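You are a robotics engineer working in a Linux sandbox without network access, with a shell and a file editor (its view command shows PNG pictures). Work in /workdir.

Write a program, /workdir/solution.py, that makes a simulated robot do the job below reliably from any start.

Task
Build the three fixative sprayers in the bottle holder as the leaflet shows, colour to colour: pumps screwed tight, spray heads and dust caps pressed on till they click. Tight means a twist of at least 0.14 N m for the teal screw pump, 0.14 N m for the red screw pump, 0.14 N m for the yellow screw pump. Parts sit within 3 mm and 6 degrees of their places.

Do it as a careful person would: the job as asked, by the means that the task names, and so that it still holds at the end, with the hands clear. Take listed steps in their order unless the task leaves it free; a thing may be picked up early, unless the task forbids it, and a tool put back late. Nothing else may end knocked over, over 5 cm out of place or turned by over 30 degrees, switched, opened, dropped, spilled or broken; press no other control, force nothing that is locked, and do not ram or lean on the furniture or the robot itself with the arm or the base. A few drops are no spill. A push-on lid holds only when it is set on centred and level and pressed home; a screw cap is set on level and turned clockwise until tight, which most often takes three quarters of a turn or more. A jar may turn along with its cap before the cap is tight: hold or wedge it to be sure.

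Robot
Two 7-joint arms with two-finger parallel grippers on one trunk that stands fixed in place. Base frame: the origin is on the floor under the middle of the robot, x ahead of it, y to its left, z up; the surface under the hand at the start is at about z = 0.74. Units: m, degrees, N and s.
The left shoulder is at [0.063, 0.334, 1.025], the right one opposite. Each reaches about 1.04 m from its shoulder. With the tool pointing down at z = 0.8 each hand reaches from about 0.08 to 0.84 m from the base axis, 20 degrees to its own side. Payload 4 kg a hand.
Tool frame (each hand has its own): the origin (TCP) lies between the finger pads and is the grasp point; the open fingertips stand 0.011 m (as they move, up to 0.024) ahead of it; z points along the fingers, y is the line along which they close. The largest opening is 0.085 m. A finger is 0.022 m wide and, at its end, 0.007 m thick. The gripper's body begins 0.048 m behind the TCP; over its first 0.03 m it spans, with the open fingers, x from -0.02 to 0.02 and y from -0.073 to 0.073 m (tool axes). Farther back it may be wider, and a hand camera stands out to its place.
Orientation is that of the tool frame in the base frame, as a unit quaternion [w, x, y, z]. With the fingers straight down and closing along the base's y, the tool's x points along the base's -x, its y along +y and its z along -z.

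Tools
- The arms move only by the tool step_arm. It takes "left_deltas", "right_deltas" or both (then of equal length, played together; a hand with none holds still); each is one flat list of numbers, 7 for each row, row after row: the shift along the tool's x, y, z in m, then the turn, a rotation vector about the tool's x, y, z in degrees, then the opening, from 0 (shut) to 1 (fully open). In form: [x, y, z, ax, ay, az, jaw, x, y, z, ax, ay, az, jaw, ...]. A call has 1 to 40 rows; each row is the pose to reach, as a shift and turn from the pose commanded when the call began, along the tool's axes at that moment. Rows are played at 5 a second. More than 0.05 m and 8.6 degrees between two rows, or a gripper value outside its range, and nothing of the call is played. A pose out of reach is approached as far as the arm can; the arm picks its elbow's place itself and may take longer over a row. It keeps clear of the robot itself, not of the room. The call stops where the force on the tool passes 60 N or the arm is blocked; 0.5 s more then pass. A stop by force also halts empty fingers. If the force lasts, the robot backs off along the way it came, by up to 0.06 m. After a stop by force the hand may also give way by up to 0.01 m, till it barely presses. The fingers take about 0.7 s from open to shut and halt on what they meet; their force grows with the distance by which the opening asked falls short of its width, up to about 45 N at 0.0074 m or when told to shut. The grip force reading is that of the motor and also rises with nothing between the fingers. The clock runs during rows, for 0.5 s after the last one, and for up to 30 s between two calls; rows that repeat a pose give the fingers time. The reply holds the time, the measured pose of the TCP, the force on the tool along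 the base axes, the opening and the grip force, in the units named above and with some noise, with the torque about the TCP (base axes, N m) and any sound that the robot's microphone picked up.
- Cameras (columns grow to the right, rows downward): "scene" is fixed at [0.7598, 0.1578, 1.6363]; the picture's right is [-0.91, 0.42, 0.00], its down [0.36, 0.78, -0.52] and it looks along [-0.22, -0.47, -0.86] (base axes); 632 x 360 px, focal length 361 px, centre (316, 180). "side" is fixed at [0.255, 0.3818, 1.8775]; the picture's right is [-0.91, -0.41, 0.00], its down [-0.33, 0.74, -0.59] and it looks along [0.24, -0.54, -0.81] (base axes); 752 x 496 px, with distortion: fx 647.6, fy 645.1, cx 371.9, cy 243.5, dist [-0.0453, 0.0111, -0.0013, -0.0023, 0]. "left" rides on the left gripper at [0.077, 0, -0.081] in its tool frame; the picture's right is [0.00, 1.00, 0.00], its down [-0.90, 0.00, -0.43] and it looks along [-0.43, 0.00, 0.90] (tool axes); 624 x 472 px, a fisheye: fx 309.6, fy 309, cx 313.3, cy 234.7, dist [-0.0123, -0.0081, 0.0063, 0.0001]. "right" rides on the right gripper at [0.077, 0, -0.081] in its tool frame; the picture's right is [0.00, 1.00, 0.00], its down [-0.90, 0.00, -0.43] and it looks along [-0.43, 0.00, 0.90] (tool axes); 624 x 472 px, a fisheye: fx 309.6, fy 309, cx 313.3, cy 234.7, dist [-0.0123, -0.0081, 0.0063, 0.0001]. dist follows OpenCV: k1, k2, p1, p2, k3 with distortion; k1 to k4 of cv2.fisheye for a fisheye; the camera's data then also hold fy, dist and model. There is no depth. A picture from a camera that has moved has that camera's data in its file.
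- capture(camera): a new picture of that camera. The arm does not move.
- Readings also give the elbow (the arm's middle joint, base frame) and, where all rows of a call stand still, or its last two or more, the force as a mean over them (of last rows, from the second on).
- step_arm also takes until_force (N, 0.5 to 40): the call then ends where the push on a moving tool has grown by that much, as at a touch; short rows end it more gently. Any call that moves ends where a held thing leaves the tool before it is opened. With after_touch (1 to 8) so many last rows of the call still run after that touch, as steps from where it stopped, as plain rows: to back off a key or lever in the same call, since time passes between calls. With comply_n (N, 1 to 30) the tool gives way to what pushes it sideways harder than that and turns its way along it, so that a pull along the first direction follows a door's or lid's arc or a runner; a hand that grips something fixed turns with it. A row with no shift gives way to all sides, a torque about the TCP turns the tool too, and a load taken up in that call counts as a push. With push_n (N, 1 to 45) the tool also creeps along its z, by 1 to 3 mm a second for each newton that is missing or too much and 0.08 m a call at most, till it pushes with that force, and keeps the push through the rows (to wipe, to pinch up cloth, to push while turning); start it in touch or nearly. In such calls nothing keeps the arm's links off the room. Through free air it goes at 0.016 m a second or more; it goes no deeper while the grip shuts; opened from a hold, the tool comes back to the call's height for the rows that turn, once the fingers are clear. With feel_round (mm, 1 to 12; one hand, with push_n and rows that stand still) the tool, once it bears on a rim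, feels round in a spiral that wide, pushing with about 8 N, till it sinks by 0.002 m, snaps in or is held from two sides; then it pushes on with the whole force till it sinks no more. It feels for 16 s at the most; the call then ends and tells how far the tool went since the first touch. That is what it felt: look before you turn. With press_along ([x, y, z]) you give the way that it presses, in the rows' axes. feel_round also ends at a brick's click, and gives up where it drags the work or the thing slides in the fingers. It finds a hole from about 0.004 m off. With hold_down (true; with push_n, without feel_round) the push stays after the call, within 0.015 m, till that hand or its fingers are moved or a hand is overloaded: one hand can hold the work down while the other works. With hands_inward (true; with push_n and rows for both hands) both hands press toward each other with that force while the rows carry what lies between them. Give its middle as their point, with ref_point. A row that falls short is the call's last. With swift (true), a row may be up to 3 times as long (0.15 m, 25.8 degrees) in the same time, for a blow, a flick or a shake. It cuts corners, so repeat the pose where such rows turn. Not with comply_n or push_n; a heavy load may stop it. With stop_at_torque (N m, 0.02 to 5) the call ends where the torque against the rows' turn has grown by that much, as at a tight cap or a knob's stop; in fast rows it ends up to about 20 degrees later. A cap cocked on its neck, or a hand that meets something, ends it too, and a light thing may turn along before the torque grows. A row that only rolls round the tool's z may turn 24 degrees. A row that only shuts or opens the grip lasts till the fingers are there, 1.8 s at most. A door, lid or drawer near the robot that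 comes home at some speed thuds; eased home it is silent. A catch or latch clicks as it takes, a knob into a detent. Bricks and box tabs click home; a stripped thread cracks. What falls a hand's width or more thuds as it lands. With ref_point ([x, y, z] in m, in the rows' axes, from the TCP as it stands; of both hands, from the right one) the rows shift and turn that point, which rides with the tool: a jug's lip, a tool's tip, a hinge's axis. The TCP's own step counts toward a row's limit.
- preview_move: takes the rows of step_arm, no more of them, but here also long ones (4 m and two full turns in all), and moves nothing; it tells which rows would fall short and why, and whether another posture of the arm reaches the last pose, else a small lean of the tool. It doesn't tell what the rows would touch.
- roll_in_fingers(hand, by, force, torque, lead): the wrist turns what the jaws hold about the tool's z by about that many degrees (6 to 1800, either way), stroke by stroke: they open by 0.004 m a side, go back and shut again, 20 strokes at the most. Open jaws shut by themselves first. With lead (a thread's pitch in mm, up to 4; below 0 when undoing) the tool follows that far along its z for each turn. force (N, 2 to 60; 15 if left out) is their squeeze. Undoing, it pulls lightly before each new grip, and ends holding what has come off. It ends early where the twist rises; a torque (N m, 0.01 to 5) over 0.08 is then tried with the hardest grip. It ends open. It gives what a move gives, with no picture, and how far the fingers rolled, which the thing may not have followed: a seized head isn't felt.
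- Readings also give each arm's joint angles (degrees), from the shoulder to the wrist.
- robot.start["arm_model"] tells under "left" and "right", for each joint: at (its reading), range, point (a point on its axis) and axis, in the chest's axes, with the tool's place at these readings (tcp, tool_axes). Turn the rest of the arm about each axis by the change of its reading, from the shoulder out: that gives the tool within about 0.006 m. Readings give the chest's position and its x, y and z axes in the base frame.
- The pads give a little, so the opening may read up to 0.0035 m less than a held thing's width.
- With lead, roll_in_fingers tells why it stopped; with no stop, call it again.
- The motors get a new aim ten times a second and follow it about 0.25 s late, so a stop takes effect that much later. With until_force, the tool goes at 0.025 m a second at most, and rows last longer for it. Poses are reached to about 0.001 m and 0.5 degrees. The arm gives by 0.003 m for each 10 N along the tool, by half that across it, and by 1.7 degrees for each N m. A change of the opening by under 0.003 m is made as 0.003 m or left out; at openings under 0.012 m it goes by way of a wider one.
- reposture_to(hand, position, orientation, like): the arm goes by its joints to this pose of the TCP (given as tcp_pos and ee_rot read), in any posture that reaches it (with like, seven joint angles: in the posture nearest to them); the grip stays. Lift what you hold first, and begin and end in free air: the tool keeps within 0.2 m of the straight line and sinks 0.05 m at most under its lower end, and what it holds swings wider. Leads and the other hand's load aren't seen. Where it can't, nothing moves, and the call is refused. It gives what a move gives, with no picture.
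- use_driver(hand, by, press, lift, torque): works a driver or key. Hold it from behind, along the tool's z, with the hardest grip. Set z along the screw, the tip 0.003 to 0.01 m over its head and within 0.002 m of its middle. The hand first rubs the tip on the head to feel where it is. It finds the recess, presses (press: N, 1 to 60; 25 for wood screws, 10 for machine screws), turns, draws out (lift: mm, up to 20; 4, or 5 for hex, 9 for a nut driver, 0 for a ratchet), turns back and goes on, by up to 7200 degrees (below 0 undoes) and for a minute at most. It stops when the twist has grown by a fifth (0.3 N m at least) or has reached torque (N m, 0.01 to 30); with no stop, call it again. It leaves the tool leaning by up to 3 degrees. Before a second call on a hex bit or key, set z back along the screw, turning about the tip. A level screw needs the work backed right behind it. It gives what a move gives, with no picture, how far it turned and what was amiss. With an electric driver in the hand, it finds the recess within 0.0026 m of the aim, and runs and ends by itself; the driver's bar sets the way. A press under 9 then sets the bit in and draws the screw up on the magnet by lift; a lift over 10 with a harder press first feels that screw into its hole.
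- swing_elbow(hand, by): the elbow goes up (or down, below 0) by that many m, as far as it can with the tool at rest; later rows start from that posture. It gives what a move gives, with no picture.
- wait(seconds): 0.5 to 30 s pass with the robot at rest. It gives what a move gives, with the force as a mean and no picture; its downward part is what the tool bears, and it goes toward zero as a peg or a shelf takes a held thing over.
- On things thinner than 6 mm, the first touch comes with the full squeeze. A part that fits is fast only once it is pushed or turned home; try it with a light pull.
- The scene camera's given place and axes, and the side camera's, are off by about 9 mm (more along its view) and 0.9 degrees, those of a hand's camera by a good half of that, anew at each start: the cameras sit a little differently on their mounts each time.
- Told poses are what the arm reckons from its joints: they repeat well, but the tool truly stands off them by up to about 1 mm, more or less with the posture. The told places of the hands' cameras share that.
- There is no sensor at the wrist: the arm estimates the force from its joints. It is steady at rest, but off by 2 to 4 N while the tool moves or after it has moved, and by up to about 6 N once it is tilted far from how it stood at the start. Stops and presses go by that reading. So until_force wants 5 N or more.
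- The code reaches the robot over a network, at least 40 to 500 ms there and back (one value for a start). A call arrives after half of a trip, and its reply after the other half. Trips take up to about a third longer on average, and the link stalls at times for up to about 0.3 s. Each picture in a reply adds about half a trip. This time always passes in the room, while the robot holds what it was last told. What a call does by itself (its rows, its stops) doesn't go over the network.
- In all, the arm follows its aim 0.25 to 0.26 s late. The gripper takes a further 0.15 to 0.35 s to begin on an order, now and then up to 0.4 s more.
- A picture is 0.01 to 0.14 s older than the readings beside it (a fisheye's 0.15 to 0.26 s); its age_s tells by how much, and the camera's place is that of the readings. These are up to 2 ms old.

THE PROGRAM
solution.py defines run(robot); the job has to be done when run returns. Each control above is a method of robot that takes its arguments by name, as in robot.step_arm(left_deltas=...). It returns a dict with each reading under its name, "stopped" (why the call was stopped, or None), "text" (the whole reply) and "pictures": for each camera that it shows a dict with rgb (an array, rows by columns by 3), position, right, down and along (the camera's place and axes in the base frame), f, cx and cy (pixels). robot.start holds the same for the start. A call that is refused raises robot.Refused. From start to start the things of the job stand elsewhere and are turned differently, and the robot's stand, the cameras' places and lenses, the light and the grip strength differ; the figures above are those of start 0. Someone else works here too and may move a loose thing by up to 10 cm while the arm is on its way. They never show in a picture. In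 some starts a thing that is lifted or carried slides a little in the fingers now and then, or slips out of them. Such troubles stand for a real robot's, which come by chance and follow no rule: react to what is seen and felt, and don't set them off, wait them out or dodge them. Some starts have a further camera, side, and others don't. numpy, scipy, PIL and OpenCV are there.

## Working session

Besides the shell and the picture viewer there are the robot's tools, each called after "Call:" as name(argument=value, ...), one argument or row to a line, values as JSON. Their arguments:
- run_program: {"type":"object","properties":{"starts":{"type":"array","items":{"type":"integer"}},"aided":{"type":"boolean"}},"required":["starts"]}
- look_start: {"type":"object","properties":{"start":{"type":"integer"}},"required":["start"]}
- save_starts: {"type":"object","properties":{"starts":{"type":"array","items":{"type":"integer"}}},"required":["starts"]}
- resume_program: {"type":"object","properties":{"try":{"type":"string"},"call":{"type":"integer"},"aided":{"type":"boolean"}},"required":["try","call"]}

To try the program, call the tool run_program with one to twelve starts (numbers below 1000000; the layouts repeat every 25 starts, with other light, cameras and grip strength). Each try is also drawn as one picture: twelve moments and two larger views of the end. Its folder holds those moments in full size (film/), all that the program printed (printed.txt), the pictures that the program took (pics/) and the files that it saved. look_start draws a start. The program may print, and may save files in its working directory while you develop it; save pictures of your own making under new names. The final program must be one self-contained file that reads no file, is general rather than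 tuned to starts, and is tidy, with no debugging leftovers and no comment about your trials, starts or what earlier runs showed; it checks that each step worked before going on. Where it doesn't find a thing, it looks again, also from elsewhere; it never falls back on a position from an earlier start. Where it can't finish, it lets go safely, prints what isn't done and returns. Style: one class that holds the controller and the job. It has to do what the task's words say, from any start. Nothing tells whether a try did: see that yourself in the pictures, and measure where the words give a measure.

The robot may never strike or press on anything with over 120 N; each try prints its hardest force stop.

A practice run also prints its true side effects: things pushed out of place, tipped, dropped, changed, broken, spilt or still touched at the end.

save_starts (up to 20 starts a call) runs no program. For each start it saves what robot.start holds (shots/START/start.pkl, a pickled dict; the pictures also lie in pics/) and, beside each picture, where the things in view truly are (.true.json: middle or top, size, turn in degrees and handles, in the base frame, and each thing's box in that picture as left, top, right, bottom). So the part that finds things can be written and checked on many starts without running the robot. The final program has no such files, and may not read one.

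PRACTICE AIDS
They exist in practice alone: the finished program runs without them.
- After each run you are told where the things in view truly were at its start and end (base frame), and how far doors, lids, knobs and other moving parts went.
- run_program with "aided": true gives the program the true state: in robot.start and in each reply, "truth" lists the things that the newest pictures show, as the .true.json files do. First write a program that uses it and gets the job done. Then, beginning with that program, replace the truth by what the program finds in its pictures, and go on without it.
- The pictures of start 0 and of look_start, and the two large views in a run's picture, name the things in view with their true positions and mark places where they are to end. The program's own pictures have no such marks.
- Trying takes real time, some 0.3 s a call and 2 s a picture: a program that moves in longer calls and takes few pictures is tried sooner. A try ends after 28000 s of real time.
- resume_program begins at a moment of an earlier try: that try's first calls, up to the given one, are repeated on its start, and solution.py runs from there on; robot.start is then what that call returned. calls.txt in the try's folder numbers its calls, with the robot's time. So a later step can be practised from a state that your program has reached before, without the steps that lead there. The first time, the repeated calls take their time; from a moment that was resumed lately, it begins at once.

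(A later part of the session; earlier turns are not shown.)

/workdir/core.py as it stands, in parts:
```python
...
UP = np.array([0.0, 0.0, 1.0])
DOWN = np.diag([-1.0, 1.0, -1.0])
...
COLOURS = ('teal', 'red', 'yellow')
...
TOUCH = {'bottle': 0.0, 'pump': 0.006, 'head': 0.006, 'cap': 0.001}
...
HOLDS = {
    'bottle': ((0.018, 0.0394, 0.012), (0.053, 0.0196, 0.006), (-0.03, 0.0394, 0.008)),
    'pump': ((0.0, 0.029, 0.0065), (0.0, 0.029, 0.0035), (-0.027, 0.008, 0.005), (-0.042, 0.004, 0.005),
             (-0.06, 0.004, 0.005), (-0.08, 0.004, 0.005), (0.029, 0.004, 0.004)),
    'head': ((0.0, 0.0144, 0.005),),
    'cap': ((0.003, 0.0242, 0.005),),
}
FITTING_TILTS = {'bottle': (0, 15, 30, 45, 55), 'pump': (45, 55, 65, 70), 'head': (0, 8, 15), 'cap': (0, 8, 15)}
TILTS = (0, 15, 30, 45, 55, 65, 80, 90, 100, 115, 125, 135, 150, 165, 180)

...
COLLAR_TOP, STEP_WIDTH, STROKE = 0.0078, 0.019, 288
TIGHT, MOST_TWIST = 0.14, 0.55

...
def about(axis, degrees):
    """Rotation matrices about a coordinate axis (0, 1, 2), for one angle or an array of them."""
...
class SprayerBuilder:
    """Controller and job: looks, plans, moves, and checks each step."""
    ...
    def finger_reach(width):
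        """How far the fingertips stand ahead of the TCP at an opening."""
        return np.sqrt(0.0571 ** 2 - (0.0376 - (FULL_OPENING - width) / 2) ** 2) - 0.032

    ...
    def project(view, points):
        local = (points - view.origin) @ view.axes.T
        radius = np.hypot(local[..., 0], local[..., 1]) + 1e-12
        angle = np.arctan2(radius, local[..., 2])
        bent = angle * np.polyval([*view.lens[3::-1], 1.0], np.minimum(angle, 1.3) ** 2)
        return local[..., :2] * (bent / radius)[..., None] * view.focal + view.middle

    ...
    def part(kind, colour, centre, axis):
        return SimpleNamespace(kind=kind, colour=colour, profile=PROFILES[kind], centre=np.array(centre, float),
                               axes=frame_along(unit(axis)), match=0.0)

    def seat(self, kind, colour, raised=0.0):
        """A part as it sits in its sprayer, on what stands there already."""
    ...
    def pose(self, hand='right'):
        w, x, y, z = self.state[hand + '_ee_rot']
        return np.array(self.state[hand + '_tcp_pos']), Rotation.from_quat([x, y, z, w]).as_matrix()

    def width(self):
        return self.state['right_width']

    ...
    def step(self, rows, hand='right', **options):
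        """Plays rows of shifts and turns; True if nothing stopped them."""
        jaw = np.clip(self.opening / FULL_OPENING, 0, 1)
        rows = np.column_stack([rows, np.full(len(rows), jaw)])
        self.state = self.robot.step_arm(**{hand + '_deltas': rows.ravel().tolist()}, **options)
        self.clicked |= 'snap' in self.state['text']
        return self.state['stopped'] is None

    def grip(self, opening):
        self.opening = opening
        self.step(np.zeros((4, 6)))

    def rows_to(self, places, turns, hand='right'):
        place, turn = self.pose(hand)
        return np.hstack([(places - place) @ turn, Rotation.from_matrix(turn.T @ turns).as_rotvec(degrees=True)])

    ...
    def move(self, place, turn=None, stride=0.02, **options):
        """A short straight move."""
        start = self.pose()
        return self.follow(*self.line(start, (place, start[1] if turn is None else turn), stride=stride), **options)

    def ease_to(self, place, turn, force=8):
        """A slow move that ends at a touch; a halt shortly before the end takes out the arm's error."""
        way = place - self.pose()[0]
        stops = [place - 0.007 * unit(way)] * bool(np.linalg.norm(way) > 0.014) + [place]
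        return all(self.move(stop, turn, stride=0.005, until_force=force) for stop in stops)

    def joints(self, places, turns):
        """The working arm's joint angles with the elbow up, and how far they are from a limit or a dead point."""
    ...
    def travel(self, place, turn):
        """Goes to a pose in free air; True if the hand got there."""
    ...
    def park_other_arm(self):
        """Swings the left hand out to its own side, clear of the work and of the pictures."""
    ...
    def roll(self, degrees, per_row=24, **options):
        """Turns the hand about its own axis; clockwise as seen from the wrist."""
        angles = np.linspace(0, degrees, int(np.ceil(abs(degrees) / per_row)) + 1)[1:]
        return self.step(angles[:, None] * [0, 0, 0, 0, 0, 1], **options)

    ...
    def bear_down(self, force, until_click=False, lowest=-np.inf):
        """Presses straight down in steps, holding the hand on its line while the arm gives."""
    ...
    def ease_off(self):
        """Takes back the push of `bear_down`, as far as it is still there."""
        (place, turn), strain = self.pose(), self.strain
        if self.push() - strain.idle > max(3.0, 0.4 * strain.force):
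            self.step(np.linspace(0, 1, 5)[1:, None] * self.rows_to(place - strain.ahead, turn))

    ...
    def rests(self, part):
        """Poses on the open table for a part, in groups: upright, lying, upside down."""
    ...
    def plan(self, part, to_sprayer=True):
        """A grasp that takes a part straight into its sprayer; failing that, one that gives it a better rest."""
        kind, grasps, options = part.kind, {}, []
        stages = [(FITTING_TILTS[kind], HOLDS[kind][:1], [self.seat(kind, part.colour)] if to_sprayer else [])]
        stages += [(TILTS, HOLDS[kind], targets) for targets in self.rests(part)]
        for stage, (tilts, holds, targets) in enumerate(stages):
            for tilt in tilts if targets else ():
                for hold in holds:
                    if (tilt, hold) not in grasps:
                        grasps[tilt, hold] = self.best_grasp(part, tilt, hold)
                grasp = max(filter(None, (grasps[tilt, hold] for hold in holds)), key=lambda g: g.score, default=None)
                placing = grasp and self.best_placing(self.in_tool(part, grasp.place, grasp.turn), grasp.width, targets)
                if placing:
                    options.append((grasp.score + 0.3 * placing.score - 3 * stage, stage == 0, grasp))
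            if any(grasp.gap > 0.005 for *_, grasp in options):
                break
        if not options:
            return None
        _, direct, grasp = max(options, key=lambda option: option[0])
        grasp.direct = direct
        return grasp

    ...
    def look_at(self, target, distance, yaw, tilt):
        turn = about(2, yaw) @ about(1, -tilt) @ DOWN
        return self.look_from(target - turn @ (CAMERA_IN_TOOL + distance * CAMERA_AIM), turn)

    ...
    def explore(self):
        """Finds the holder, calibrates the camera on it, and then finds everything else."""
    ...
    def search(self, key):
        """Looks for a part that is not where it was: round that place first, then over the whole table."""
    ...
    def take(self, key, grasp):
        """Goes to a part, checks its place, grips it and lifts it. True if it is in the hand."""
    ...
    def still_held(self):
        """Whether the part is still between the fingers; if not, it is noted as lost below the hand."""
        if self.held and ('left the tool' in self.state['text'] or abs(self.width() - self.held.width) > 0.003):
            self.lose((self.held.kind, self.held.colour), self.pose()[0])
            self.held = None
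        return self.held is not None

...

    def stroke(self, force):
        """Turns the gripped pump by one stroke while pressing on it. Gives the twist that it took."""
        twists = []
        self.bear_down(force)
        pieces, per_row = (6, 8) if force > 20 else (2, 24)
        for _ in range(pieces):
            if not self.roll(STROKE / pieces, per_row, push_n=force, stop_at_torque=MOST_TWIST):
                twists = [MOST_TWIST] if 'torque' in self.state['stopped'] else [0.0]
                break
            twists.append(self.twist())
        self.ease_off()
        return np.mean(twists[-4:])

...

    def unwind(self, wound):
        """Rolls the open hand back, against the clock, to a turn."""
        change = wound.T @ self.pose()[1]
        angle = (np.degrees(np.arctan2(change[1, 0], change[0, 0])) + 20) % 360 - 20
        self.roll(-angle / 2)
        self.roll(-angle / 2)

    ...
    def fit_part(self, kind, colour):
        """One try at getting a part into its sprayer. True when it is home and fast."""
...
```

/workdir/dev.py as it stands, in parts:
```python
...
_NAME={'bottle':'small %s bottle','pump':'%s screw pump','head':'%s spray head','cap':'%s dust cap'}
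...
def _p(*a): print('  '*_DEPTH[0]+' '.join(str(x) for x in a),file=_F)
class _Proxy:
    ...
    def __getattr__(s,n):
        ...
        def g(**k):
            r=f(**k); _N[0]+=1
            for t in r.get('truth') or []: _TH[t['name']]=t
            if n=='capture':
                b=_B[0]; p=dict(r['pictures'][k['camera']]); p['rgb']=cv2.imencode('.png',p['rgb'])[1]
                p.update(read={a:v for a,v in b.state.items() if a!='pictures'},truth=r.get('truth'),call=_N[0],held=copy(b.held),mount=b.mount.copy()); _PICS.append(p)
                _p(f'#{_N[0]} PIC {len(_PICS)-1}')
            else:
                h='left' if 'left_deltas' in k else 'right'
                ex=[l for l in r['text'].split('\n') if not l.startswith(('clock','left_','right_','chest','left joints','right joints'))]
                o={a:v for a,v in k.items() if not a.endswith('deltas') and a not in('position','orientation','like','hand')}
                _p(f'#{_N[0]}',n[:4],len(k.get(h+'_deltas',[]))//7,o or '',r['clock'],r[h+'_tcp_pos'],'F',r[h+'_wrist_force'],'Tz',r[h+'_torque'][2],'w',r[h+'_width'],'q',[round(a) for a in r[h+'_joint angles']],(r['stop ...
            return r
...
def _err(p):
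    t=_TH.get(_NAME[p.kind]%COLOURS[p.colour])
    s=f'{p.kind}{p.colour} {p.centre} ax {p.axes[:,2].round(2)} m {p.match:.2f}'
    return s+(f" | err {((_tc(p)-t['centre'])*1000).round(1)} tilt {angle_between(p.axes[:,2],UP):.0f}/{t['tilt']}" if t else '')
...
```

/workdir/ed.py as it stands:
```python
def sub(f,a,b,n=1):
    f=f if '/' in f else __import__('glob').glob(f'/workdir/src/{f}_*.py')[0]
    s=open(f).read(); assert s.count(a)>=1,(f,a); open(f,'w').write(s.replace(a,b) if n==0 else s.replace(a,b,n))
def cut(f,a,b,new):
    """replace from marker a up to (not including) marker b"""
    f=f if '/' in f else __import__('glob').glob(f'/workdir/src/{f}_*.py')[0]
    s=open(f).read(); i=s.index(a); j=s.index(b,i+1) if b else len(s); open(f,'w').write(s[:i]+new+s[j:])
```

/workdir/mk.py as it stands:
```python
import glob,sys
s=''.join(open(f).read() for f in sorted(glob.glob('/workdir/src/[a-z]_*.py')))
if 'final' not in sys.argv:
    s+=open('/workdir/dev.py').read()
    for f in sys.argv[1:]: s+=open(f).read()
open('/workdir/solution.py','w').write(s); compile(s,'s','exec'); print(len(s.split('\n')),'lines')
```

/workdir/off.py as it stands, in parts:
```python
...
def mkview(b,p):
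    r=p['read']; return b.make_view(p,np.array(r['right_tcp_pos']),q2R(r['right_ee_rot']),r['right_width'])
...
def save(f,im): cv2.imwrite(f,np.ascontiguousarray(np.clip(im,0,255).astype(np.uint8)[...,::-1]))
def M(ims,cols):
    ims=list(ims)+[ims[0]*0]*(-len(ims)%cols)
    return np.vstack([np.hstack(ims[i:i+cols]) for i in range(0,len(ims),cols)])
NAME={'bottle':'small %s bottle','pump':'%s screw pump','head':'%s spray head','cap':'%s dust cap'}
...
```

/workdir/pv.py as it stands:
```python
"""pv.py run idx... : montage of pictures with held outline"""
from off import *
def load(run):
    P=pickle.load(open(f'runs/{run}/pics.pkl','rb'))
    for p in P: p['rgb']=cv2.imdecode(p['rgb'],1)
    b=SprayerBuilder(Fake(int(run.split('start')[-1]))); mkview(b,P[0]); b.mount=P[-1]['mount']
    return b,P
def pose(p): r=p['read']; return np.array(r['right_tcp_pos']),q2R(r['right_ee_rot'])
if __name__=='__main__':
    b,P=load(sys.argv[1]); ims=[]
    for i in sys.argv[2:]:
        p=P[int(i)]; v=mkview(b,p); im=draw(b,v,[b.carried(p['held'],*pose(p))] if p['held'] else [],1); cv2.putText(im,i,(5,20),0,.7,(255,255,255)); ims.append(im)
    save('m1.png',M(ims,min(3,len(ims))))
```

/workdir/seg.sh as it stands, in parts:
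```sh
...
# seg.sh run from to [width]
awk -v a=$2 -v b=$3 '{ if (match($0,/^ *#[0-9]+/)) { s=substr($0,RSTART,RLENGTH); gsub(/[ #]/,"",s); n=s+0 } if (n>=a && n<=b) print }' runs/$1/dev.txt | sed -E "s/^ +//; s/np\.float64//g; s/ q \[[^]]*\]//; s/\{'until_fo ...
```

```bash
cd /workdir && nproc && for r in 020 021 022; do python3 sm.py $r; done; grep -l "left the tool\|held thing" runs/*/dev.txt; cat off.py
```

```text
2
020_start0 (0)@27: | (1)@41: | (2)@55: | (0)@69: reloc | (0)@80: ins! | (0)@99: | (1)@192: SCREW! | (1)@284: searchT NOPLAN | (1)@295: NOPLAN | (1)@295: NOPLAN | (1)@295: NOPLAN | (1)@295: NOPLAN
020_start2 (0)@27: | (1)@41: | (2)@55: | (0)@69: SCREW! | (0)@159: searchF | (0)@207: searchF | (0)@255: searchF | (0)@303: searchF | (0)@351: searchF
020_start5 (0)@27: | (1)@41: | (2)@55: | (0)@69: reloc | (0)@80: | (1)@168: ins! | (1)@185: SCREW! | (1)@276: searchT NOPLAN | (1)@324: NOPLAN | (1)@324: NOPLAN | (1)@324: NOPLAN
020_start8 (0)@27: | (1)@41: | (2)@55: | (0)@69: reloc | (0)@80: SCREW! | (0)@169: searchT repo GONE take! | (0)@182: reloc GONE take! | (0)@185: repo searchT repo GONE take! | (0)@202: searchT GONE take!
021_start0 (0)@27: | (1)@41: | (2)@60: | (0)@74: reloc | (0)@85:..... 0.33 | (1)@179:.... 0.24 | (2)@266:.... 0.39 | (0)@346: snap aboveT | (1)@396: snap aboveT | (2)@448: snap aboveT | (0)@498: snap | (1)@523: snap | (2)@552: snap
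021_start5 (0)@27: | (1)@41: | (2)@60: | (0)@74: reloc | (0)@85:.... 0.13 | (1)@170:..... 0.22 | (2)@277: reloc | (2)@288:.... 0.00 0.09 | (0)@391: snap | (1)@418: snap | (2)@447: snap aboveT | (0)@496: snap | (1)@520: snap | (2)@550: snap
021_start12 (0)@27: | (1)@41: | (2)@60: | (0)@74: reloc | (0)@85:..... 0.28 | (1)@175:.... 0.32 | (2)@262:... 0.30 | (0)@335: snap aboveT | (1)@382: take! | (1)@389: searchT HOLD? ins! | (1)@410: snap | (2)@440: snap | (0)@466: gap0.003 snap | (1)@489: snap | (2)@519: snap
021_start13 (0)@27: | (1)@41: | (2)@60: | (0)@74: reloc | (0)@85:.... 0.25 | (1)@167: reloc | (1)@178: SLIP#187 ins! | (1)@187: searchT reloc gap0.003 repo | (1)@211: LOWER! ins! | (1)@230:..... 0.33 | (2)@330: LOWER! ins! SLIP#355 | (2)@355: repo searchT gap0.001.... 0.27 | (0)@451: snap | (1)@482: snap aboveT | (2)@534: snap aboveT | (0)@586: take! | (0)@593: searchT snap | (1)@626: take! | (1)@628: snap | (2)@658: snap
022_start5 b0@27:+ | b1@42:+ | b2@57:+ | p2@72: reloc | p2@83:-.... 0.16+ repo
022_start14 b0@27:+ | b1@42:+ | b2@57:+ | p2@72:-.... 0.18+ SLIP#280 take!
022_start15 b0@27:+ | b1@42:+ | b2@57:+ | p2@72:-.... 0.11 0.17+
runs/019_start5/dev.txt
runs/021_start13/dev.txt
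runs/022_start14/dev.txt
"""offline harness"""
import pickle,glob,numpy as np,cv2,time,os,sys
np.set_printoptions(precision=3,suppress=True,linewidth=200)
src=''.join(open(f).read() for f in sorted(glob.glob('/workdir/src/[a-y]_*.py')))
open('/workdir/core.py','w').write(src)
from core import *
def q2R(q): return Rotation.from_quat([q[1],q[2],q[3],q[0]]).as_matrix()
class Fake:
    def __init__(s,n): s.start=pickle.load(open(f'/workdir/shots/{n%25}/start.pkl','rb'))
def mkview(b,p):
    r=p['read']; return b.make_view(p,np.array(r['right_tcp_pos']),q2R(r['right_ee_rot']),r['right_width'])
def setup(run):
    L=pickle.load(open(run+'/log.pkl','rb')); b=SprayerBuilder(Fake(int(run.split('start')[-1])))
    th={t['name']:t for p in L for t in (p['truth'] or [])}
    return b,L,th
def draw(b,view,things,scale=2,im=None):
    if im is None: im=cv2.resize(view.rgb.clip(0,255).astype(np.uint8),None,fx=scale,fy=scale,interpolation=cv2.INTER_CUBIC)
    for t in things:
        if t is None: continue
        P=b.outline(t,view.origin)[0]
        for u,v in (b.project(view,P)+.5)*scale-.5:
            if 0<u<im.shape[1] and 0<v<im.shape[0]: cv2.circle(im,(int(round(u)),int(round(v))),1 if scale>2 else 0,(255,0,255) if scale>2 else (0,0,255),-1)
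    return im
def save(f,im): cv2.imwrite(f,np.ascontiguousarray(np.clip(im,0,255).astype(np.uint8)[...,::-1]))
def M(ims,cols):
    ims=list(ims)+[ims[0]*0]*(-len(ims)%cols)
    return np.vstack([np.hstack(ims[i:i+cols]) for i in range(0,len(ims),cols)])
NAME={'bottle':'small %s bottle','pump':'%s screw pump','head':'%s spray head','cap':'%s dust cap'}
ALL=[(k,c) for k in PROFILES for c in range(3)]
def tcentre(p): return p.centre+p.axes[:,2]*{'bottle':0.0005,'pump':-0.03075}.get(p.kind,0)
def world(run):
    b,L,th=setup(run); V=[mkview(b,p) for p in L]
    b.holder=b.find_holder(V[:9]); b.calibrate(V); b.stand=b.find_stand(V); b.leaflet=b.find_leaflet(V); return b,V,th
RUNS=sorted(glob.glob('runs/018_*'),key=lambda r:int(r.split('start')[1]))
```

```bash
cd /workdir && cat > e4.py <<'EOF'
from ed import *
cut('g','    def stroke(self, force):','    def unwind(self, wound):','''    def stroke(self, force, wedge=0.0):
        """Turns the gripped pump by one stroke, pressed down and wedged aside. Gives the twist that it took."""
        twists, aside = [], wedge * self.holder.axes[:, 0]
        self.bear_down(force)
        if wedge:
            place, turn = self.pose()
            self.step([self.rows_to(place + aside, turn)] * 2)
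            self.strain.ahead += aside
        pieces, per_row = (6, 8) if force > 20 else (2, 24)
        for _ in range(pieces):
            before = self.twist()
            if not self.roll(STROKE / pieces, per_row, push_n=force, stop_at_torque=MOST_TWIST):
                twists = [before + MOST_TWIST] if 'torque' in self.state['stopped'] else [-np.inf]
                break
            twists.append(self.twist())
        self.ease_off()
        return np.mean(twists[-4:])

    def screw(self, colour):
        """Runs a pump down its thread and tightens it. Pressing on it keeps the bottle from turning along."""
        home = self.seat('bottle', colour).centre
        home[2] = self.seat('pump', colour).centre[2] + COLLAR_TOP + self.finger_reach(STEP_WIDTH) + 0.001
        wound = about(2, STROKE / 2 - self.joints(home, about(2, 180) @ DOWN)[0][6] + 180) @ DOWN
        self.opening, rest, idle, tight = STEP_WIDTH + 0.016, TOUCH['pump'], [], False
        if not self.travel(home + 0.04 * UP, wound):
            return False
        strokes = [(12, 0.0)] * 6 + [(45, wedge) for wedge in (0.0, -0.003, 0.003, -0.004)]
        while strokes and not tight:
            force, wedge = strokes.pop(0)
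            self.ease_to(home + rest * UP, wound)
            self.grip(STEP_WIDTH - 0.008)
            if abs(self.width() - STEP_WIDTH) > 0.003:
                break
            idle.append(self.twist())
            top = self.pose()[0]
            twist = self.stroke(force, wedge)
            sunk = top[2] - self.pose()[0][2]
            rest = max(0.0, rest - sunk)
            self.grip(STEP_WIDTH + 0.016)
            idle.append(self.twist())
            tight = force > 20 and twist - np.mean(idle) > 1.4 * TIGHT and self.pose()[0][2] < home[2] + 0.002
            if len(strokes) <= 6 and sunk < 0.001:
                strokes = strokes[-4:]
            if not tight:
                self.move(home + (rest + 0.005) * UP)
                self.unwind(wound)
                idle.append(self.twist())
        self.grip(STEP_WIDTH + 0.016)
        self.move(home + 0.05 * UP)
        return tight

''')
sub('a','TIGHT, MOST_TWIST = 0.14, 0.55','TIGHT, MOST_TWIST = 0.14, 0.42')
sub('f',"""        stages = [(FITTING_TILTS[kind], HOLDS[kind][:1],""","""        fitting = FITTING_TILTS[kind] if part.axes[2, 2] > 0.99 else LEANING_TILTS
        stages = [(fitting, HOLDS[kind][:1],""")
sub('a',"""FITTING_TILTS = {'bottle': (0, 15, 30, 45, 55), 'pump': (45, 55, 65, 70), 'head': (0, 8, 15), 'cap': (0, 8, 15)}
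""","""LEANING_TILTS = (45, 55, 65, 70)
FITTING_TILTS = {'bottle': (0, 15, 30, 45, 55), 'pump': LEANING_TILTS, 'head': (0, 8, 15), 'cap': (0, 8, 15)}
""")
EOF
python3 e4.py
cat > x_drop.py <<'EOF'
def _drop(b,key,rng,h):
    g=b.plan(b.parts[key],to_sprayer=False)
    if not g or not b.take(key,g): _p('NOTAKE',key); return False
    t=[r for grp in b.rests(b.held) for r in grp][0]
    turn=about(2,180+rng.uniform(-40,40))@about(1,rng.uniform(-50,50))@DOWN
    if not b.travel(np.array([*t.centre[:2],b.table+h]),turn): _p('NOTRAVEL')
    _p('DROP',key); b.grip(b.held.width+0.02); b.still_held(); b.robot.wait(seconds=2); return True
def _shots(b,key):
    p=b.parts[key]; _p('SHOTS',key,_err(p))
    if abs(p.axes[2,2])>0.9:
        for yaw,tilt,d in ((180,-25,.17),(180,0,.17),(180,15,.17),(90,15,.17),(270,15,.17)): b.look_at(p.centre,d,yaw,tilt)
    else:
        a=np.degrees(np.arctan2(p.axes[1,2],p.axes[0,2]))
        for yaw in (a,a+180):
            for tilt in (10,28): b.look_at(p.centre,.17,yaw,tilt)
def _build(b):
    b.park_other_arm(); b.explore(); rng=np.random.default_rng(int(abs(b.holder.centre[1])*1e6))
    for c in range(3): any(b.fit_part('bottle',c) for _ in range(3))
    for rep in range(2):
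      for kind in ('head','cap'):
        for c in range(3):
            key=(kind,c)
            if key not in b.parts and not b.search(key): continue
            if rep==0 and c==0: _shots(b,key)
            if _drop(b,key,rng,rng.uniform(0.06,0.16)):
                ok=b.search(key); b.robot.capture(camera='scene'); _p('TRUTH',key,ok,_TH[_NAME[kind]%COLOURS[c]])
                if ok: _shots(b,key)
SprayerBuilder.build=_build
EOF
sed -i "s/b=_B\[0\]; p=dict(r\['pictures'\]\[k\['camera'\]\])/b=_B[0]; p=dict(r['pictures'][k['camera']])/" dev.py; python3 mk.py x_drop.py
```

```text
1452 lines
```

Call:
run_program(
  starts=[1,3,6,9],
  aided=true,
)

```text
start 1: the program ran to its end; ended at 1158 s after 471 calls; force stops 0; side effects: none; picture: runs/023_start1/film.png
truly, at the start (base frame, m): small teal bottle middle [0.727, -0.351, 0.796], turned 66.0 degrees; small red bottle middle [0.71, -0.199, 0.796], turned 166.0 degrees; small yellow bottle middle [0.517, -0.165, 0.796], turned 6.0 degrees; teal screw pump middle [0.498, -0.416, 0.753], turned 135.0 degrees; teal spray head middle [0.486, -0.212, 0.748], turned 4.0 degrees; teal dust cap middle [0.777, -0.635, 0.754], turned 126.0 degrees; red screw pump middle [0.618, -0.521, 0.753], turned -120.0 degrees; red spray head middle [0.466, -0.322, 0.748], turned 36.0 degrees; red dust cap middle [0.713, -0.261, 0.754], turned -72.0 degrees; yellow screw pump middle [0.553, -0.701, 0.753], turned 111.0 degrees; yellow spray head middle [0.519, -0.308, 0.748], turned -80.0 degrees; yellow dust cap middle [0.699, -0.739, 0.754], turned -87.0 degrees; pump stand middle [0.544, -0.571, 0.786], turned 16.0 degrees; red hand rest stick middle [0.634, 0.071, 0.758], turned 0.0 degrees
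truly, at the end (base frame, m): small teal bottle middle [0.6, -0.254, 0.804], turned 80.0 degrees; small red bottle middle [0.6, -0.34, 0.804], turned 120.0 degrees; small yellow bottle middle [0.6, -0.425, 0.804], turned -46.0 degrees; teal screw pump middle [0.498, -0.416, 0.753], turned 135.0 degrees; teal spray head middle [0.381, -0.287, 0.747], turned -76.0 degrees; teal dust cap middle [0.604, -0.169, 0.754], turned 16.0 degrees; red screw pump middle [0.618, -0.521, 0.753], turned -120.0 degrees; red spray head middle [0.275, -0.365, 0.748], turned 7.0 degrees; red dust cap middle [0.449, -0.14, 0.754], turned -150.0 degrees; yellow screw pump middle [0.553, -0.701, 0.753], turned 111.0 degrees; yellow spray head middle [0.494, -0.286, 0.747], turned -77.0 degrees; yellow dust cap middle [0.47, -0.234, 0.754], turned 99.0 degrees; pump stand middle [0.544, -0.571, 0.786], turned 16.0 degrees; easel base middle [0.609, 0.45, 0.755], turned -90.0 degrees; ledge rail middle [0.634, 0.245, 0.766], turned 0.0 degrees; top rail middle [0.634, 0.188, 0.759], turned 0.0 degrees
Not done: teal bottle, red bottle, yellow bottle, teal pump, red pump, yellow pump, teal head, red head, yellow head, teal cap, red cap, yellow cap
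calls 470 pics 169 clock 1158.1 real 712 done 0

start 3: the program ran to its end; ended at 1051 s after 468 calls; force stops 0; side effects: none; picture: runs/023_start3/film.png
truly, at the start (base frame, m): small teal bottle middle [0.497, -0.216, 0.796], turned -31.0 degrees; small red bottle middle [0.404, -0.231, 0.796], turned 88.0 degrees; small yellow bottle middle [0.556, -0.006, 0.796], turned -4.0 degrees; teal screw pump middle [0.777, -0.588, 0.753], turned 71.0 degrees; teal spray head middle [0.7, -0.351, 0.748], turned -87.0 degrees; teal dust cap middle [0.69, -0.4, 0.754], turned -120.0 degrees; red screw pump middle [0.521, -0.582, 0.753], turned -8.0 degrees; red spray head middle [0.408, -0.074, 0.748], turned -164.0 degrees; red dust cap middle [0.704, -0.268, 0.754], turned 35.0 degrees; yellow screw pump middle [0.567, -0.69, 0.753], turned 95.0 degrees; yellow spray head middle [0.436, -0.302, 0.748], turned 3.0 degrees; yellow dust cap middle [0.695, -0.497, 0.754], turned 19.0 degrees; pump stand middle [0.63, -0.608, 0.786], turned 0.0 degrees; red hand rest stick middle [0.634, 0.071, 0.758], turned 0.0 degrees; dust trough middle [0.634, 0.128, 0.763], turned 0.0 degrees; grey batten rest middle [0.635, 0.16, 0.749], turned -90.0 degrees
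truly, at the end (base frame, m): small teal bottle middle [0.6, -0.254, 0.804], turned -31.0 degrees; small red bottle middle [0.6, -0.34, 0.804], turned 28.0 degrees; small yellow bottle middle [0.6, -0.425, 0.804], turned -64.0 degrees; teal screw pump middle [0.777, -0.588, 0.753], turned 71.0 degrees; teal spray head middle [0.489, -0.045, 0.748], turned 161.0 degrees; teal dust cap middle [0.707, -0.106, 0.754], turned -130.0 degrees; red screw pump middle [0.521, -0.582, 0.753], turned -8.0 degrees; red spray head middle [0.479, 0.0, 0.747], turned -34.0 degrees; red dust cap middle [0.586, -0.101, 0.754], turned -94.0 degrees; yellow screw pump middle [0.567, -0.69, 0.753], turned 95.0 degrees; yellow spray head middle [0.483, -0.136, 0.748], turned -9.0 degrees; yellow dust cap middle [0.425, -0.623, 0.752], turned -67.0 degrees; easel base middle [0.61, 0.45, 0.755], turned -90.0 degrees; ledge rail middle [0.634, 0.245, 0.766], turned 0.0 degrees; pump stand middle [0.63, -0.608, 0.786], turned 0.0 degrees; top rail middle [0.634, 0.188, 0.759], turned 0.0 degrees
Not done: teal bottle, red bottle, yellow bottle, teal pump, red pump, yellow pump, teal head, red head, yellow head, teal cap, red cap, yellow cap
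calls 467 pics 168 clock 1051.2 real 656 done 0

start 6: the program ran to its end; ended at 1072 s after 438 calls; force stops 0; side effects: none; picture: runs/023_start6/film.png
truly, at the start (base frame, m): small teal bottle middle [0.52, -0.255, 0.796], turned -54.0 degrees; small red bottle middle [0.511, -0.003, 0.796], turned 148.0 degrees; small yellow bottle middle [0.663, 0.036, 0.796], turned 150.0 degrees; teal screw pump middle [0.523, -0.407, 0.753], turned 85.0 degrees; teal spray head middle [0.73, -0.231, 0.748], turned -113.0 degrees; teal dust cap middle [0.752, -0.187, 0.754], turned -112.0 degrees; red screw pump middle [0.515, -0.551, 0.753], turned 155.0 degrees; red spray head middle [0.723, -0.133, 0.748], turned -19.0 degrees; red dust cap middle [0.546, -0.354, 0.754], turned -66.0 degrees; yellow screw pump middle [0.637, -0.496, 0.753], turned 82.0 degrees; yellow spray head middle [0.618, -0.117, 0.748], turned 149.0 degrees; yellow dust cap middle [0.597, -0.329, 0.754], turned -5.0 degrees; red hand rest stick middle [0.684, 0.121, 0.758], turned 0.0 degrees; pump stand middle [0.68, -0.558, 0.786], turned 0.0 degrees; dust trough middle [0.684, 0.178, 0.763], turned 0.0 degrees; grey batten rest middle [0.685, 0.21, 0.749], turned -90.0 degrees
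truly, at the end (base frame, m): small teal bottle middle [0.65, -0.205, 0.804], turned -41.0 degrees; small red bottle middle [0.65, -0.29, 0.804], turned 140.0 degrees; small yellow bottle middle [0.649, -0.375, 0.804], turned 136.0 degrees; teal screw pump middle [0.523, -0.407, 0.753], turned 85.0 degrees; teal spray head middle [0.151, -0.107, 0.053], turned 102.0 degrees; teal dust cap middle [0.542, -0.187, 0.754], turned 162.0 degrees; red screw pump middle [0.515, -0.551, 0.753], turned 155.0 degrees; red spray head middle [0.582, -0.265, 0.747], turned -140.0 degrees; red dust cap middle [0.451, -0.312, 0.752], turned -60.0 degrees; yellow screw pump middle [0.637, -0.496, 0.753], turned 82.0 degrees; yellow spray head middle [0.277, 0.137, 0.747], turned 78.0 degrees; yellow dust cap middle [0.656, -0.022, 0.752], turned -40.0 degrees; pump stand middle [0.68, -0.558, 0.786], turned 0.0 degrees; ledge rail middle [0.684, 0.295, 0.766], turned 0.0 degrees; easel base middle [0.66, 0.5, 0.755], turned -90.0 degrees; top rail middle [0.684, 0.238, 0.759], turned 0.0 degrees
Not done: teal bottle, red bottle, yellow bottle, teal pump, red pump, yellow pump, teal head, red head, yellow head, teal cap, red cap, yellow cap
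calls 436 pics 165 clock 1072.2 real 799 done 0

start 9: the program ran to its end; ended at 1021 s after 460 calls; force stops 0; side effects: none; picture: runs/023_start9/film.png
truly, at the start (base frame, m): small teal bottle middle [0.722, -0.113, 0.796], turned 175.0 degrees; small red bottle middle [0.75, 0.012, 0.796], turned 119.0 degrees; small yellow bottle middle [0.585, -0.198, 0.796], turned -150.0 degrees; teal screw pump middle [0.773, -0.311, 0.753], turned 34.0 degrees; teal spray head middle [0.669, -0.473, 0.748], turned -33.0 degrees; teal dust cap middle [0.733, -0.21, 0.754], turned 24.0 degrees; red screw pump middle [0.715, -0.267, 0.753], turned 0.0 degrees; red spray head middle [0.485, -0.252, 0.748], turned 145.0 degrees; red dust cap middle [0.771, -0.433, 0.754], turned 17.0 degrees; yellow screw pump middle [0.682, -0.652, 0.753], turned -74.0 degrees; yellow spray head middle [0.674, -0.072, 0.748], turned 41.0 degrees; yellow dust cap middle [0.74, -0.485, 0.754], turned 109.0 degrees; pump stand middle [0.68, -0.558, 0.786], turned 0.0 degrees
truly, at the end (base frame, m): 
Not done: teal bottle, red bottle, yellow bottle, teal pump, red pump, yellow pump, teal head, red head, yellow head, teal cap, red cap, yellow cap
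calls 459 pics 162 clock 1020.8 real 648 done 0
```

```bash
cd /workdir && for s in 1 3 6 9; do echo == $s; grep -E "^(TRUTH|SHOTS|NOTAKE|NOTRAVEL|Trace)" runs/023_start$s/dev.txt | sed -E "s/'name': '[a-z ]+', //; s/'size': \[[^]]*\], //; s/'box'.*//" | cut -c1-175; done
```

```text
== 1
SHOTS ('head', 0) head0 [ 0.4871 -0.2133  0.7465] ax [ 0. -0.  1.] m 0.83 | err [ 1.1 -1.3 -1.5] tilt 0/0
TRUTH ('head', 0) True {'centre': [0.526, -0.265, 0.747], 'yaw': 157.0, 'tilt': 90, 'foot_top_z': [0.739, 0.756]}
SHOTS ('head', 0) head0 [ 0.5263 -0.266   0.7461] ax [0.42 0.91 0.02] m 0.96 | err [ 0.3 -1.  -0.9] tilt 89/90
TRUTH ('head', 1) True {'centre': [0.43, -0.298, 0.747], 'yaw': -47.0, 'tilt': 90, 'foot_top_z': [0.739, 0.756]}
SHOTS ('head', 1) head1 [ 0.4312 -0.2993  0.7463] ax [0.74 0.67 0.03] m 0.99 | err [ 1.2 -1.3 -0.7] tilt 88/90
TRUTH ('head', 2) True {'centre': [0.428, -0.15, 0.747], 'yaw': 57.0, 'tilt': 90, 'foot_top_z': [0.739, 0.756]}
SHOTS ('head', 2) head2 [ 0.4291 -0.1517  0.7464] ax [-0.83  0.55 -0.03] m 0.96 | err [ 1.1 -1.7 -0.6] tilt 92/90
SHOTS ('cap', 0) cap0 [ 0.778  -0.6359  0.7524] ax [-0.  0.  1.] m 0.99 | err [ 1.  -0.9 -1.6] tilt 0/0
TRUTH ('cap', 0) True {'centre': [0.604, -0.169, 0.754], 'yaw': 16.0, 'tilt': 180, 'foot_top_z': [0.74, 0.769]}
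SHOTS ('cap', 0) cap0 [ 0.6047 -0.1711  0.7534] ax [-0.  0.  1.] m 0.65 | err [ 0.7 -2.1 -0.6] tilt 0/180
TRUTH ('cap', 1) True {'centre': [0.515, -0.166, 0.754], 'yaw': -81.0, 'tilt': 0, 'foot_top_z': [0.74, 0.769]}
SHOTS ('cap', 1) cap1 [ 0.5158 -0.1674  0.7523] ax [ 0. -0.  1.] m 0.99 | err [ 0.8 -1.4 -1.7] tilt 0/0
NOTRAVEL
TRUTH ('cap', 2) True {'centre': [0.645, -0.169, 0.752], 'yaw': 129.0, 'tilt': 90, 'foot_top_z': [0.735, 0.77]}
SHOTS ('cap', 2) cap2 [ 0.6464 -0.1697  0.7516] ax [0.78 0.62 0.01] m 0.93 | err [ 1.4 -0.7 -0.4] tilt 90/90
TRUTH ('head', 0) True {'centre': [0.381, -0.287, 0.747], 'yaw': -76.0, 'tilt': 90, 'foot_top_z': [0.737, 0.758]}
SHOTS ('head', 0) head0 [ 0.3815 -0.2885  0.7461] ax [0.96 0.26 0.02] m 1.00 | err [ 0.5 -1.5 -0.9] tilt 89/90
NOTRAVEL
TRUTH ('head', 1) True {'centre': [0.275, -0.365, 0.748], 'yaw': 7.0, 'tilt': 0, 'foot_top_z': [0.74, 0.756]}
SHOTS ('head', 1) head1 [ 0.2757 -0.3657  0.7465] ax [ 0. -0.  1.] m 0.99 | err [ 0.7 -0.7 -1.5] tilt 0/0
TRUTH ('head', 2) True {'centre': [0.494, -0.286, 0.747], 'yaw': -77.0, 'tilt': 90, 'foot_top_z': [0.737, 0.758]}
SHOTS ('head', 2) head2 [ 0.5177 -0.7443  0.7487] ax [ 0. -0.  1.] m 0.83 | err [  23.7 -458.3    1.7] tilt 0/90
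NOTAKE ('cap', 0)
TRUTH ('cap', 1) True {'centre': [0.449, -0.14, 0.754], 'yaw': -150.0, 'tilt': 0, 'foot_top_z': [0.74, 0.769]}
SHOTS ('cap', 1) cap1 [ 0.4498 -0.1414  0.7526] ax [ 0. -0.  1.] m 1.00 | err [ 0.8 -1.4 -1.4] tilt 0/0
TRUTH ('cap', 2) True {'centre': [0.47, -0.234, 0.754], 'yaw': 99.0, 'tilt': 180, 'foot_top_z': [0.74, 0.769]}
SHOTS ('cap', 2) cap2 [ 0.4711 -0.2352  0.7527] ax [0. 0. 1.] m 0.76 | err [ 1.1 -1.2 -1.3] tilt 0/180
== 3
SHOTS ('head', 0) head0 [ 0.7019 -0.3505  0.7468] ax [-0.  0.  1.] m 0.91 | err [ 1.9  0.5 -1.2] tilt 0/0
TRUTH ('head', 0) True {'centre': [0.39, -0.199, 0.747], 'yaw': -59.0, 'tilt': 90, 'foot_top_z': [0.739, 0.756]}
SHOTS ('head', 0) head0 [ 0.3911 -0.199   0.7464] ax [0.82 0.58 0.03] m 0.99 | err [ 1.1  0.  -0.6] tilt 88/90
NOTAKE ('head', 1)
TRUTH ('head', 2) True {'centre': [0.632, -0.087, 0.747], 'yaw': 153.0, 'tilt': 90, 'foot_top_z': [0.737, 0.758]}
SHOTS ('head', 2) head2 [ 0.6333 -0.0863  0.747 ] ax [ 0.45  0.89 -0.01] m 0.96 | err [ 1.3  0.7 -0. ] tilt 90/90
SHOTS ('cap', 0) cap0 [ 0.6911 -0.3998  0.753 ] ax [-0.  0.  1.] m 0.97 | err [ 1.1  0.2 -1. ] tilt 0/0
TRUTH ('cap', 0) True {'centre': [0.523, -0.14, 0.752], 'yaw': -71.0, 'tilt': 90, 'foot_top_z': [0.738, 0.767]}
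SHOTS ('cap', 0) cap0 [ 0.5246 -0.1404  0.7518] ax [0.95 0.32 0.01] m 0.96 | err [ 1.6 -0.4 -0.2] tilt 90/90
TRUTH ('cap', 1) True {'centre': [0.492, -0.063, 0.754], 'yaw': 25.0, 'tilt': 0, 'foot_top_z': [0.74, 0.769]}
SHOTS ('cap', 1) cap1 [ 0.4934 -0.0629  0.7534] ax [0. 0. 1.] m 0.97 | err [ 1.4  0.1 -0.6] tilt 0/0
TRUTH ('cap', 2) True {'centre': [0.373, -0.655, 0.752], 'yaw': 124.0, 'tilt': 90, 'foot_top_z': [0.735, 0.77]}
SHOTS ('cap', 2) cap2 [ 0.3736 -0.6555  0.7523] ax [0.84 0.55 0.01] m 0.97 | err [ 0.6 -0.5  0.3] tilt 90/90
TRUTH ('head', 0) True {'centre': [0.487, -0.044, 0.748], 'yaw': 162.0, 'tilt': 0, 'foot_top_z': [0.74, 0.756]}
SHOTS ('head', 0) head0 [ 0.4887 -0.0439  0.7473] ax [-0.  0.  1.] m 0.71 | err [ 1.7  0.1 -0.7] tilt 0/0
TRUTH ('head', 1) True {'centre': [0.479, 0.0, 0.747], 'yaw': -34.0, 'tilt': 90, 'foot_top_z': [0.737, 0.758]}
SHOTS ('head', 1) head1 [0.4807 0.0011 0.7469] ax [ 0.57  0.82 -0.01] m 0.99 | err [ 1.7  1.1 -0.1] tilt 90/90
NOTRAVEL
TRUTH ('head', 2) True {'centre': [0.483, -0.136, 0.748], 'yaw': -9.0, 'tilt': 0, 'foot_top_z': [0.74, 0.756]}
SHOTS ('head', 2) head2 [ 0.4842 -0.1359  0.7473] ax [ 0. -0.  1.] m 0.85 | err [ 1.2  0.1 -0.7] tilt 0/0
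TRUTH ('cap', 0) True {'centre': [0.707, -0.106, 0.754], 'yaw': -130.0, 'tilt': 180, 'foot_top_z': [0.74, 0.769]}
SHOTS ('cap', 0) cap0 [ 0.7089 -0.1056  0.7537] ax [-0. -0.  1.] m 0.66 | err [ 1.9  0.4 -0.3] tilt 0/180
TRUTH ('cap', 1) True {'centre': [0.586, -0.101, 0.754], 'yaw': -94.0, 'tilt': 0, 'foot_top_z': [0.74, 0.769]}
SHOTS ('cap', 1) cap1 [ 0.587  -0.1007  0.7535] ax [0. 0. 1.] m 0.95 | err [ 1.   0.3 -0.5] tilt 0/0
TRUTH ('cap', 2) True {'centre': [0.425, -0.623, 0.752], 'yaw': -67.0, 'tilt': 90, 'foot_top_z': [0.736, 0.769]}
SHOTS ('cap', 2) cap2 [ 0.4265 -0.6227  0.7523] ax [0.93 0.37 0.01] m 0.90 | err [1.5 0.3 0.3] tilt 90/90
== 6
SHOTS ('head', 0) head0 [ 0.729  -0.2312  0.7466] ax [-0. -0.  1.] m 0.87 | err [-1.  -0.2 -1.4] tilt 0/0
NOTRAVEL
TRUTH ('head', 0) True {'centre': [0.151, -0.107, 0.053], 'yaw': 102.0, 'tilt': 90, 'foot_top_z': [0.043, 0.064]}
SHOTS ('head', 0) head0 [ 0.6155 -0.1854  0.7712] ax [-0.12  0.97  0.2 ] m 0.53 | err [464.5 -78.4 718.2] tilt 78/90
NOTRAVEL
TRUTH ('head', 1) True {'centre': [0.582, -0.265, 0.747], 'yaw': -140.0, 'tilt': 90, 'foot_top_z': [0.739, 0.756]}
SHOTS ('head', 1) head1 [0.8195 0.1439 0.748 ] ax [ 0.87  0.47 -0.12] m 0.84 | err [237.5 408.9   1. ] tilt 97/90
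TRUTH ('head', 2) True {'centre': [0.404, -0.219, 0.748], 'yaw': 70.0, 'tilt': 180, 'foot_top_z': [0.74, 0.756]}
SHOTS ('head', 2) head2 [ 0.4027 -0.2201  0.7475] ax [-0.  0.  1.] m 0.96 | err [-1.3 -1.1 -0.5] tilt 0/180
SHOTS ('cap', 0) cap0 [ 0.7511 -0.1871  0.7526] ax [-0.  0.  1.] m 1.00 | err [-0.9 -0.1 -1.4] tilt 0/0
TRUTH ('cap', 0) True {'centre': [0.503, -0.252, 0.754], 'yaw': -142.0, 'tilt': 0, 'foot_top_z': [0.74, 0.769]}
SHOTS ('cap', 0) cap0 [ 0.5023 -0.2526  0.7526] ax [ 0. -0.  1.] m 0.99 | err [-0.7 -0.6 -1.4] tilt 0/0
TRUTH ('cap', 1) True {'centre': [0.544, -0.155, 0.754], 'yaw': -79.0, 'tilt': 0, 'foot_top_z': [0.74, 0.769]}
SHOTS ('cap', 1) cap1 [ 0.5432 -0.1555  0.7526] ax [ 0. -0.  1.] m 0.99 | err [-0.8 -0.5 -1.4] tilt 0/0
TRUTH ('cap', 2) True {'centre': [0.558, -0.047, 0.752], 'yaw': -107.0, 'tilt': 90, 'foot_top_z': [0.738, 0.767]}
SHOTS ('cap', 2) cap2 [ 0.5571 -0.0478  0.7516] ax [-0.96  0.29 -0.01] m 0.95 | err [-0.9 -0.8 -0.4] tilt 91/90
NOTAKE ('head', 0)
NOTAKE ('head', 1)
TRUTH ('head', 2) True {'centre': [0.277, 0.137, 0.747], 'yaw': 78.0, 'tilt': 90, 'foot_top_z': [0.739, 0.756]}
SHOTS ('head', 2) head2 [0.2763 0.1362 0.7462] ax [ 0.99 -0.17  0.  ] m 0.86 | err [-0.7 -0.8 -0.8] tilt 90/90
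NOTRAVEL
TRUTH ('cap', 0) True {'centre': [0.542, -0.187, 0.754], 'yaw': 162.0, 'tilt': 180, 'foot_top_z': [0.74, 0.769]}
SHOTS ('cap', 0) cap0 [ 0.541  -0.187   0.7533] ax [0. 0. 1.] m 0.67 | err [-1.  -0.  -0.7] tilt 0/180
TRUTH ('cap', 1) True {'centre': [0.451, -0.312, 0.752], 'yaw': -60.0, 'tilt': 90, 'foot_top_z': [0.736, 0.769]}
SHOTS ('cap', 1) cap1 [ 0.4504 -0.3119  0.7509] ax [0.86 0.5  0.01] m 0.96 | err [-0.6  0.1 -1.1] tilt 89/90
NOTAKE ('cap', 2)
== 9
SHOTS ('head', 0) head0 [ 0.6696 -0.4727  0.7466] ax [-0.  0.  1.] m 0.92 | err [ 0.6  0.3 -1.4] tilt 0/0
TRUTH ('head', 0) True {'centre': [0.469, -0.409, 0.748], 'yaw': -134.0, 'tilt': 180, 'foot_top_z': [0.74, 0.756]}
SHOTS ('head', 0) head0 [ 0.4696 -0.4087  0.7464] ax [0. 0. 1.] m 0.93 | err [ 0.6  0.3 -1.6] tilt 0/180
TRUTH ('head', 1) True {'centre': [0.545, -0.266, 0.747], 'yaw': 97.0, 'tilt': 90, 'foot_top_z': [0.739, 0.756]}
SHOTS ('head', 1) head1 [ 0.5461 -0.2652  0.7457] ax [ 1.    0.06 -0.03] m 0.96 | err [ 1.1  0.8 -1.3] tilt 92/90
TRUTH ('head', 2) True {'centre': [0.525, -0.165, 0.748], 'yaw': -10.0, 'tilt': 0, 'foot_top_z': [0.74, 0.756]}
SHOTS ('head', 2) head2 [ 0.5251 -0.1646  0.7463] ax [0. 0. 1.] m 0.95 | err [ 0.1  0.4 -1.7] tilt 0/0
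SHOTS ('cap', 0) cap0 [ 0.734  -0.2101  0.7524] ax [-0. -0.  1.] m 0.94 | err [ 1.  -0.1 -1.6] tilt 0/0
TRUTH ('cap', 0) True {'centre': [0.58, -0.076, 0.831], 'yaw': 7.0, 'tilt': 13, 'foot_top_z': [0.813, 0.849]}
SHOTS ('cap', 0) cap0 [ 0.458  -0.123   0.7518] ax [0. 0. 1.] m 0.78 | err [-122.   -47.   -79.2] tilt 0/13
NOTRAVEL
TRUTH ('cap', 1) True {'centre': [0.771, -0.433, 0.754], 'yaw': 17.0, 'tilt': 0, 'foot_top_z': [0.74, 0.769]}
SHOTS ('cap', 1) cap1 [ 0.6436 -0.0257  0.7525] ax [-0. -0.  1.] m 0.98 | err [-127.4  407.3   -1.5] tilt 0/0
TRUTH ('cap', 2) True {'centre': [0.74, -0.485, 0.754], 'yaw': 109.0, 'tilt': 0, 'foot_top_z': [0.74, 0.769]}
SHOTS ('cap', 2) cap2 [ 0.5574 -0.075   0.751 ] ax [-0.85  0.52  0.02] m 0.95 | err [-182.6  410.    -3. ] tilt 89/0
TRUTH ('head', 0) True {'centre': [0.469, -0.409, 0.748], 'yaw': -134.0, 'tilt': 180, 'foot_top_z': [0.74, 0.756]}
SHOTS ('head', 0) head0 [ 0.4466 -0.3266  0.7458] ax [0. 0. 1.] m 0.92 | err [-22.4  82.4  -2.2] tilt 0/180
TRUTH ('head', 1) True {'centre': [0.545, -0.266, 0.747], 'yaw': 97.0, 'tilt': 90, 'foot_top_z': [0.739, 0.756]}
SHOTS ('head', 1) head1 [ 0.5624 -0.174   0.7462] ax [0.93 0.37 0.02] m 0.94 | err [17.4 92.  -0.8] tilt 89/90
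TRUTH ('head', 2) True {'centre': [0.525, -0.165, 0.748], 'yaw': -10.0, 'tilt': 0, 'foot_top_z': [0.74, 0.756]}
SHOTS ('head', 2) head2 [ 0.5683 -0.3187  0.7473] ax [-0.  0.  1.] m 0.91 | err [  43.3 -153.7   -0.7] tilt 0/0
TRUTH ('cap', 0) True {'centre': [0.549, -0.426, 0.754], 'yaw': 177.0, 'tilt': 180, 'foot_top_z': [0.74, 0.769]}
SHOTS ('cap', 0) cap0 [ 0.5491 -0.4252  0.7517] ax [ 0. -0.  1.] m 0.67 | err [ 0.1  0.8 -2.3] tilt 0/180
TRUTH ('cap', 1) True {'centre': [0.45, -0.5, 0.752], 'yaw': 78.0, 'tilt': 90, 'foot_top_z': [0.735, 0.77]}
SHOTS ('cap', 1) cap1 [ 0.4506 -0.4992  0.7503] ax [ 0.98 -0.2   0.01] m 0.94 | err [ 0.6  0.8 -1.7] tilt 89/90
TRUTH ('cap', 2) True {'centre': [0.577, -0.079, 0.815], 'yaw': 6.0, 'tilt': 149, 'foot_top_z': [0.794, 0.836]}
SHOTS ('cap', 2) cap2 [ 0.5844 -0.0767  0.7514] ax [0. 0. 1.] m 0.65 | err [  7.4   2.3 -63.6] tilt 0/149
```

```bash
cd /workdir && cat > tor0.py <<'EOF'
from pv import *
import re
D=[]
for run in ('023_start1','023_start3','023_start6','023_start9'):
    b,P=load(run); T=open(f'runs/{run}/dev.txt').read()
    for m in re.finditer(r"SHOTS \('(\w+)', (\d)\) \w+ \[([^\]]*)\] ax \[([^\]]*)\].*((?:\n\s*#.*)*)",T):
        kind,c=m.group(1),int(m.group(2)); part=b.part(kind,c,np.array(m.group(3).split(),float),np.array(m.group(4).split(),float))
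        idx=list(map(int,re.findall(r'PIC (\d+)',m.group(5))))[:5 if abs(part.axes[2,2])>.9 else 4]
        idx=[i for i in idx if 'fy' in P[i] and len(P[i]['dist'])==4 and np.linalg.norm(np.array(P[i]['position'])-part.centre)<0.2]
        th=[t for i in idx for t in P[i]['truth'] or [] if t['name']==NAME[kind]%COLOURS[c]]
        if not th or np.linalg.norm(np.array(th[0]['centre'])-part.centre)>0.01: print(run,kind,c,'skip',len(idx),th[:1]); continue
        D.append(dict(run=run,part=part,th=th[0],views=[mkview(b,P[i]) for i in idx]))
pickle.dump(D,open('ori.pkl','wb')); print(len(D))
def crop(v,p,s=2.0):
    c=b.project(v,p.centre).astype(int); r=45 if p.kind=='cap' else 28
    return cv2.resize(np.pad(v.rgb,((60,60),(60,60),(0,0)))[c[1]+60-r:c[1]+60+r,c[0]+60-r:c[0]+60+r],(130,130),interpolation=cv2.INTER_CUBIC)
ims=[]
S=[d for d in D if d['th']['tilt']>170]; U=[d for d in D if d['th']['tilt']<10]
for d in S:
    u=[x for x in U if x['part'].kind==d['part'].kind and x['run']==d['run']][0]
    for e in (d,u):
        row=[crop(v,e['part']) for v in e['views']]; ims+=row+[row[0]*0]*(5-len(row))
save('m1.png',M(ims,10))
EOF
python3 tor0.py
```

```text
023_start1 head 0 skip 0 []
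023_start1 head 2 skip 5 [{'name': 'yellow spray head', 'centre': [0.494, -0.286, 0.747], 'size': [0.015, 0.015, 0.016], 'yaw': -77.0, 'tilt': 90, 'foot_top_z': [0.737, 0.758]}]
023_start6 head 0 skip 0 []
023_start6 head 1 skip 0 []
023_start6 cap 2 skip 4 [{'name': 'yellow dust cap', 'centre': [0.656, -0.022, 0.752], 'size': [0.025, 0.025, 0.029], 'yaw': -40.0, 'tilt': 90, 'foot_top_z': [0.737, 0.768]}]
023_start9 head 0 skip 0 []
023_start9 head 1 skip 0 []
023_start9 cap 0 skip 5 []
023_start9 cap 1 skip 5 []
023_start9 cap 2 skip 4 []
023_start9 head 0 skip 4 []
023_start9 head 1 skip 0 []
023_start9 head 2 skip 1 []
023_start9 cap 2 skip 5 []
37
```

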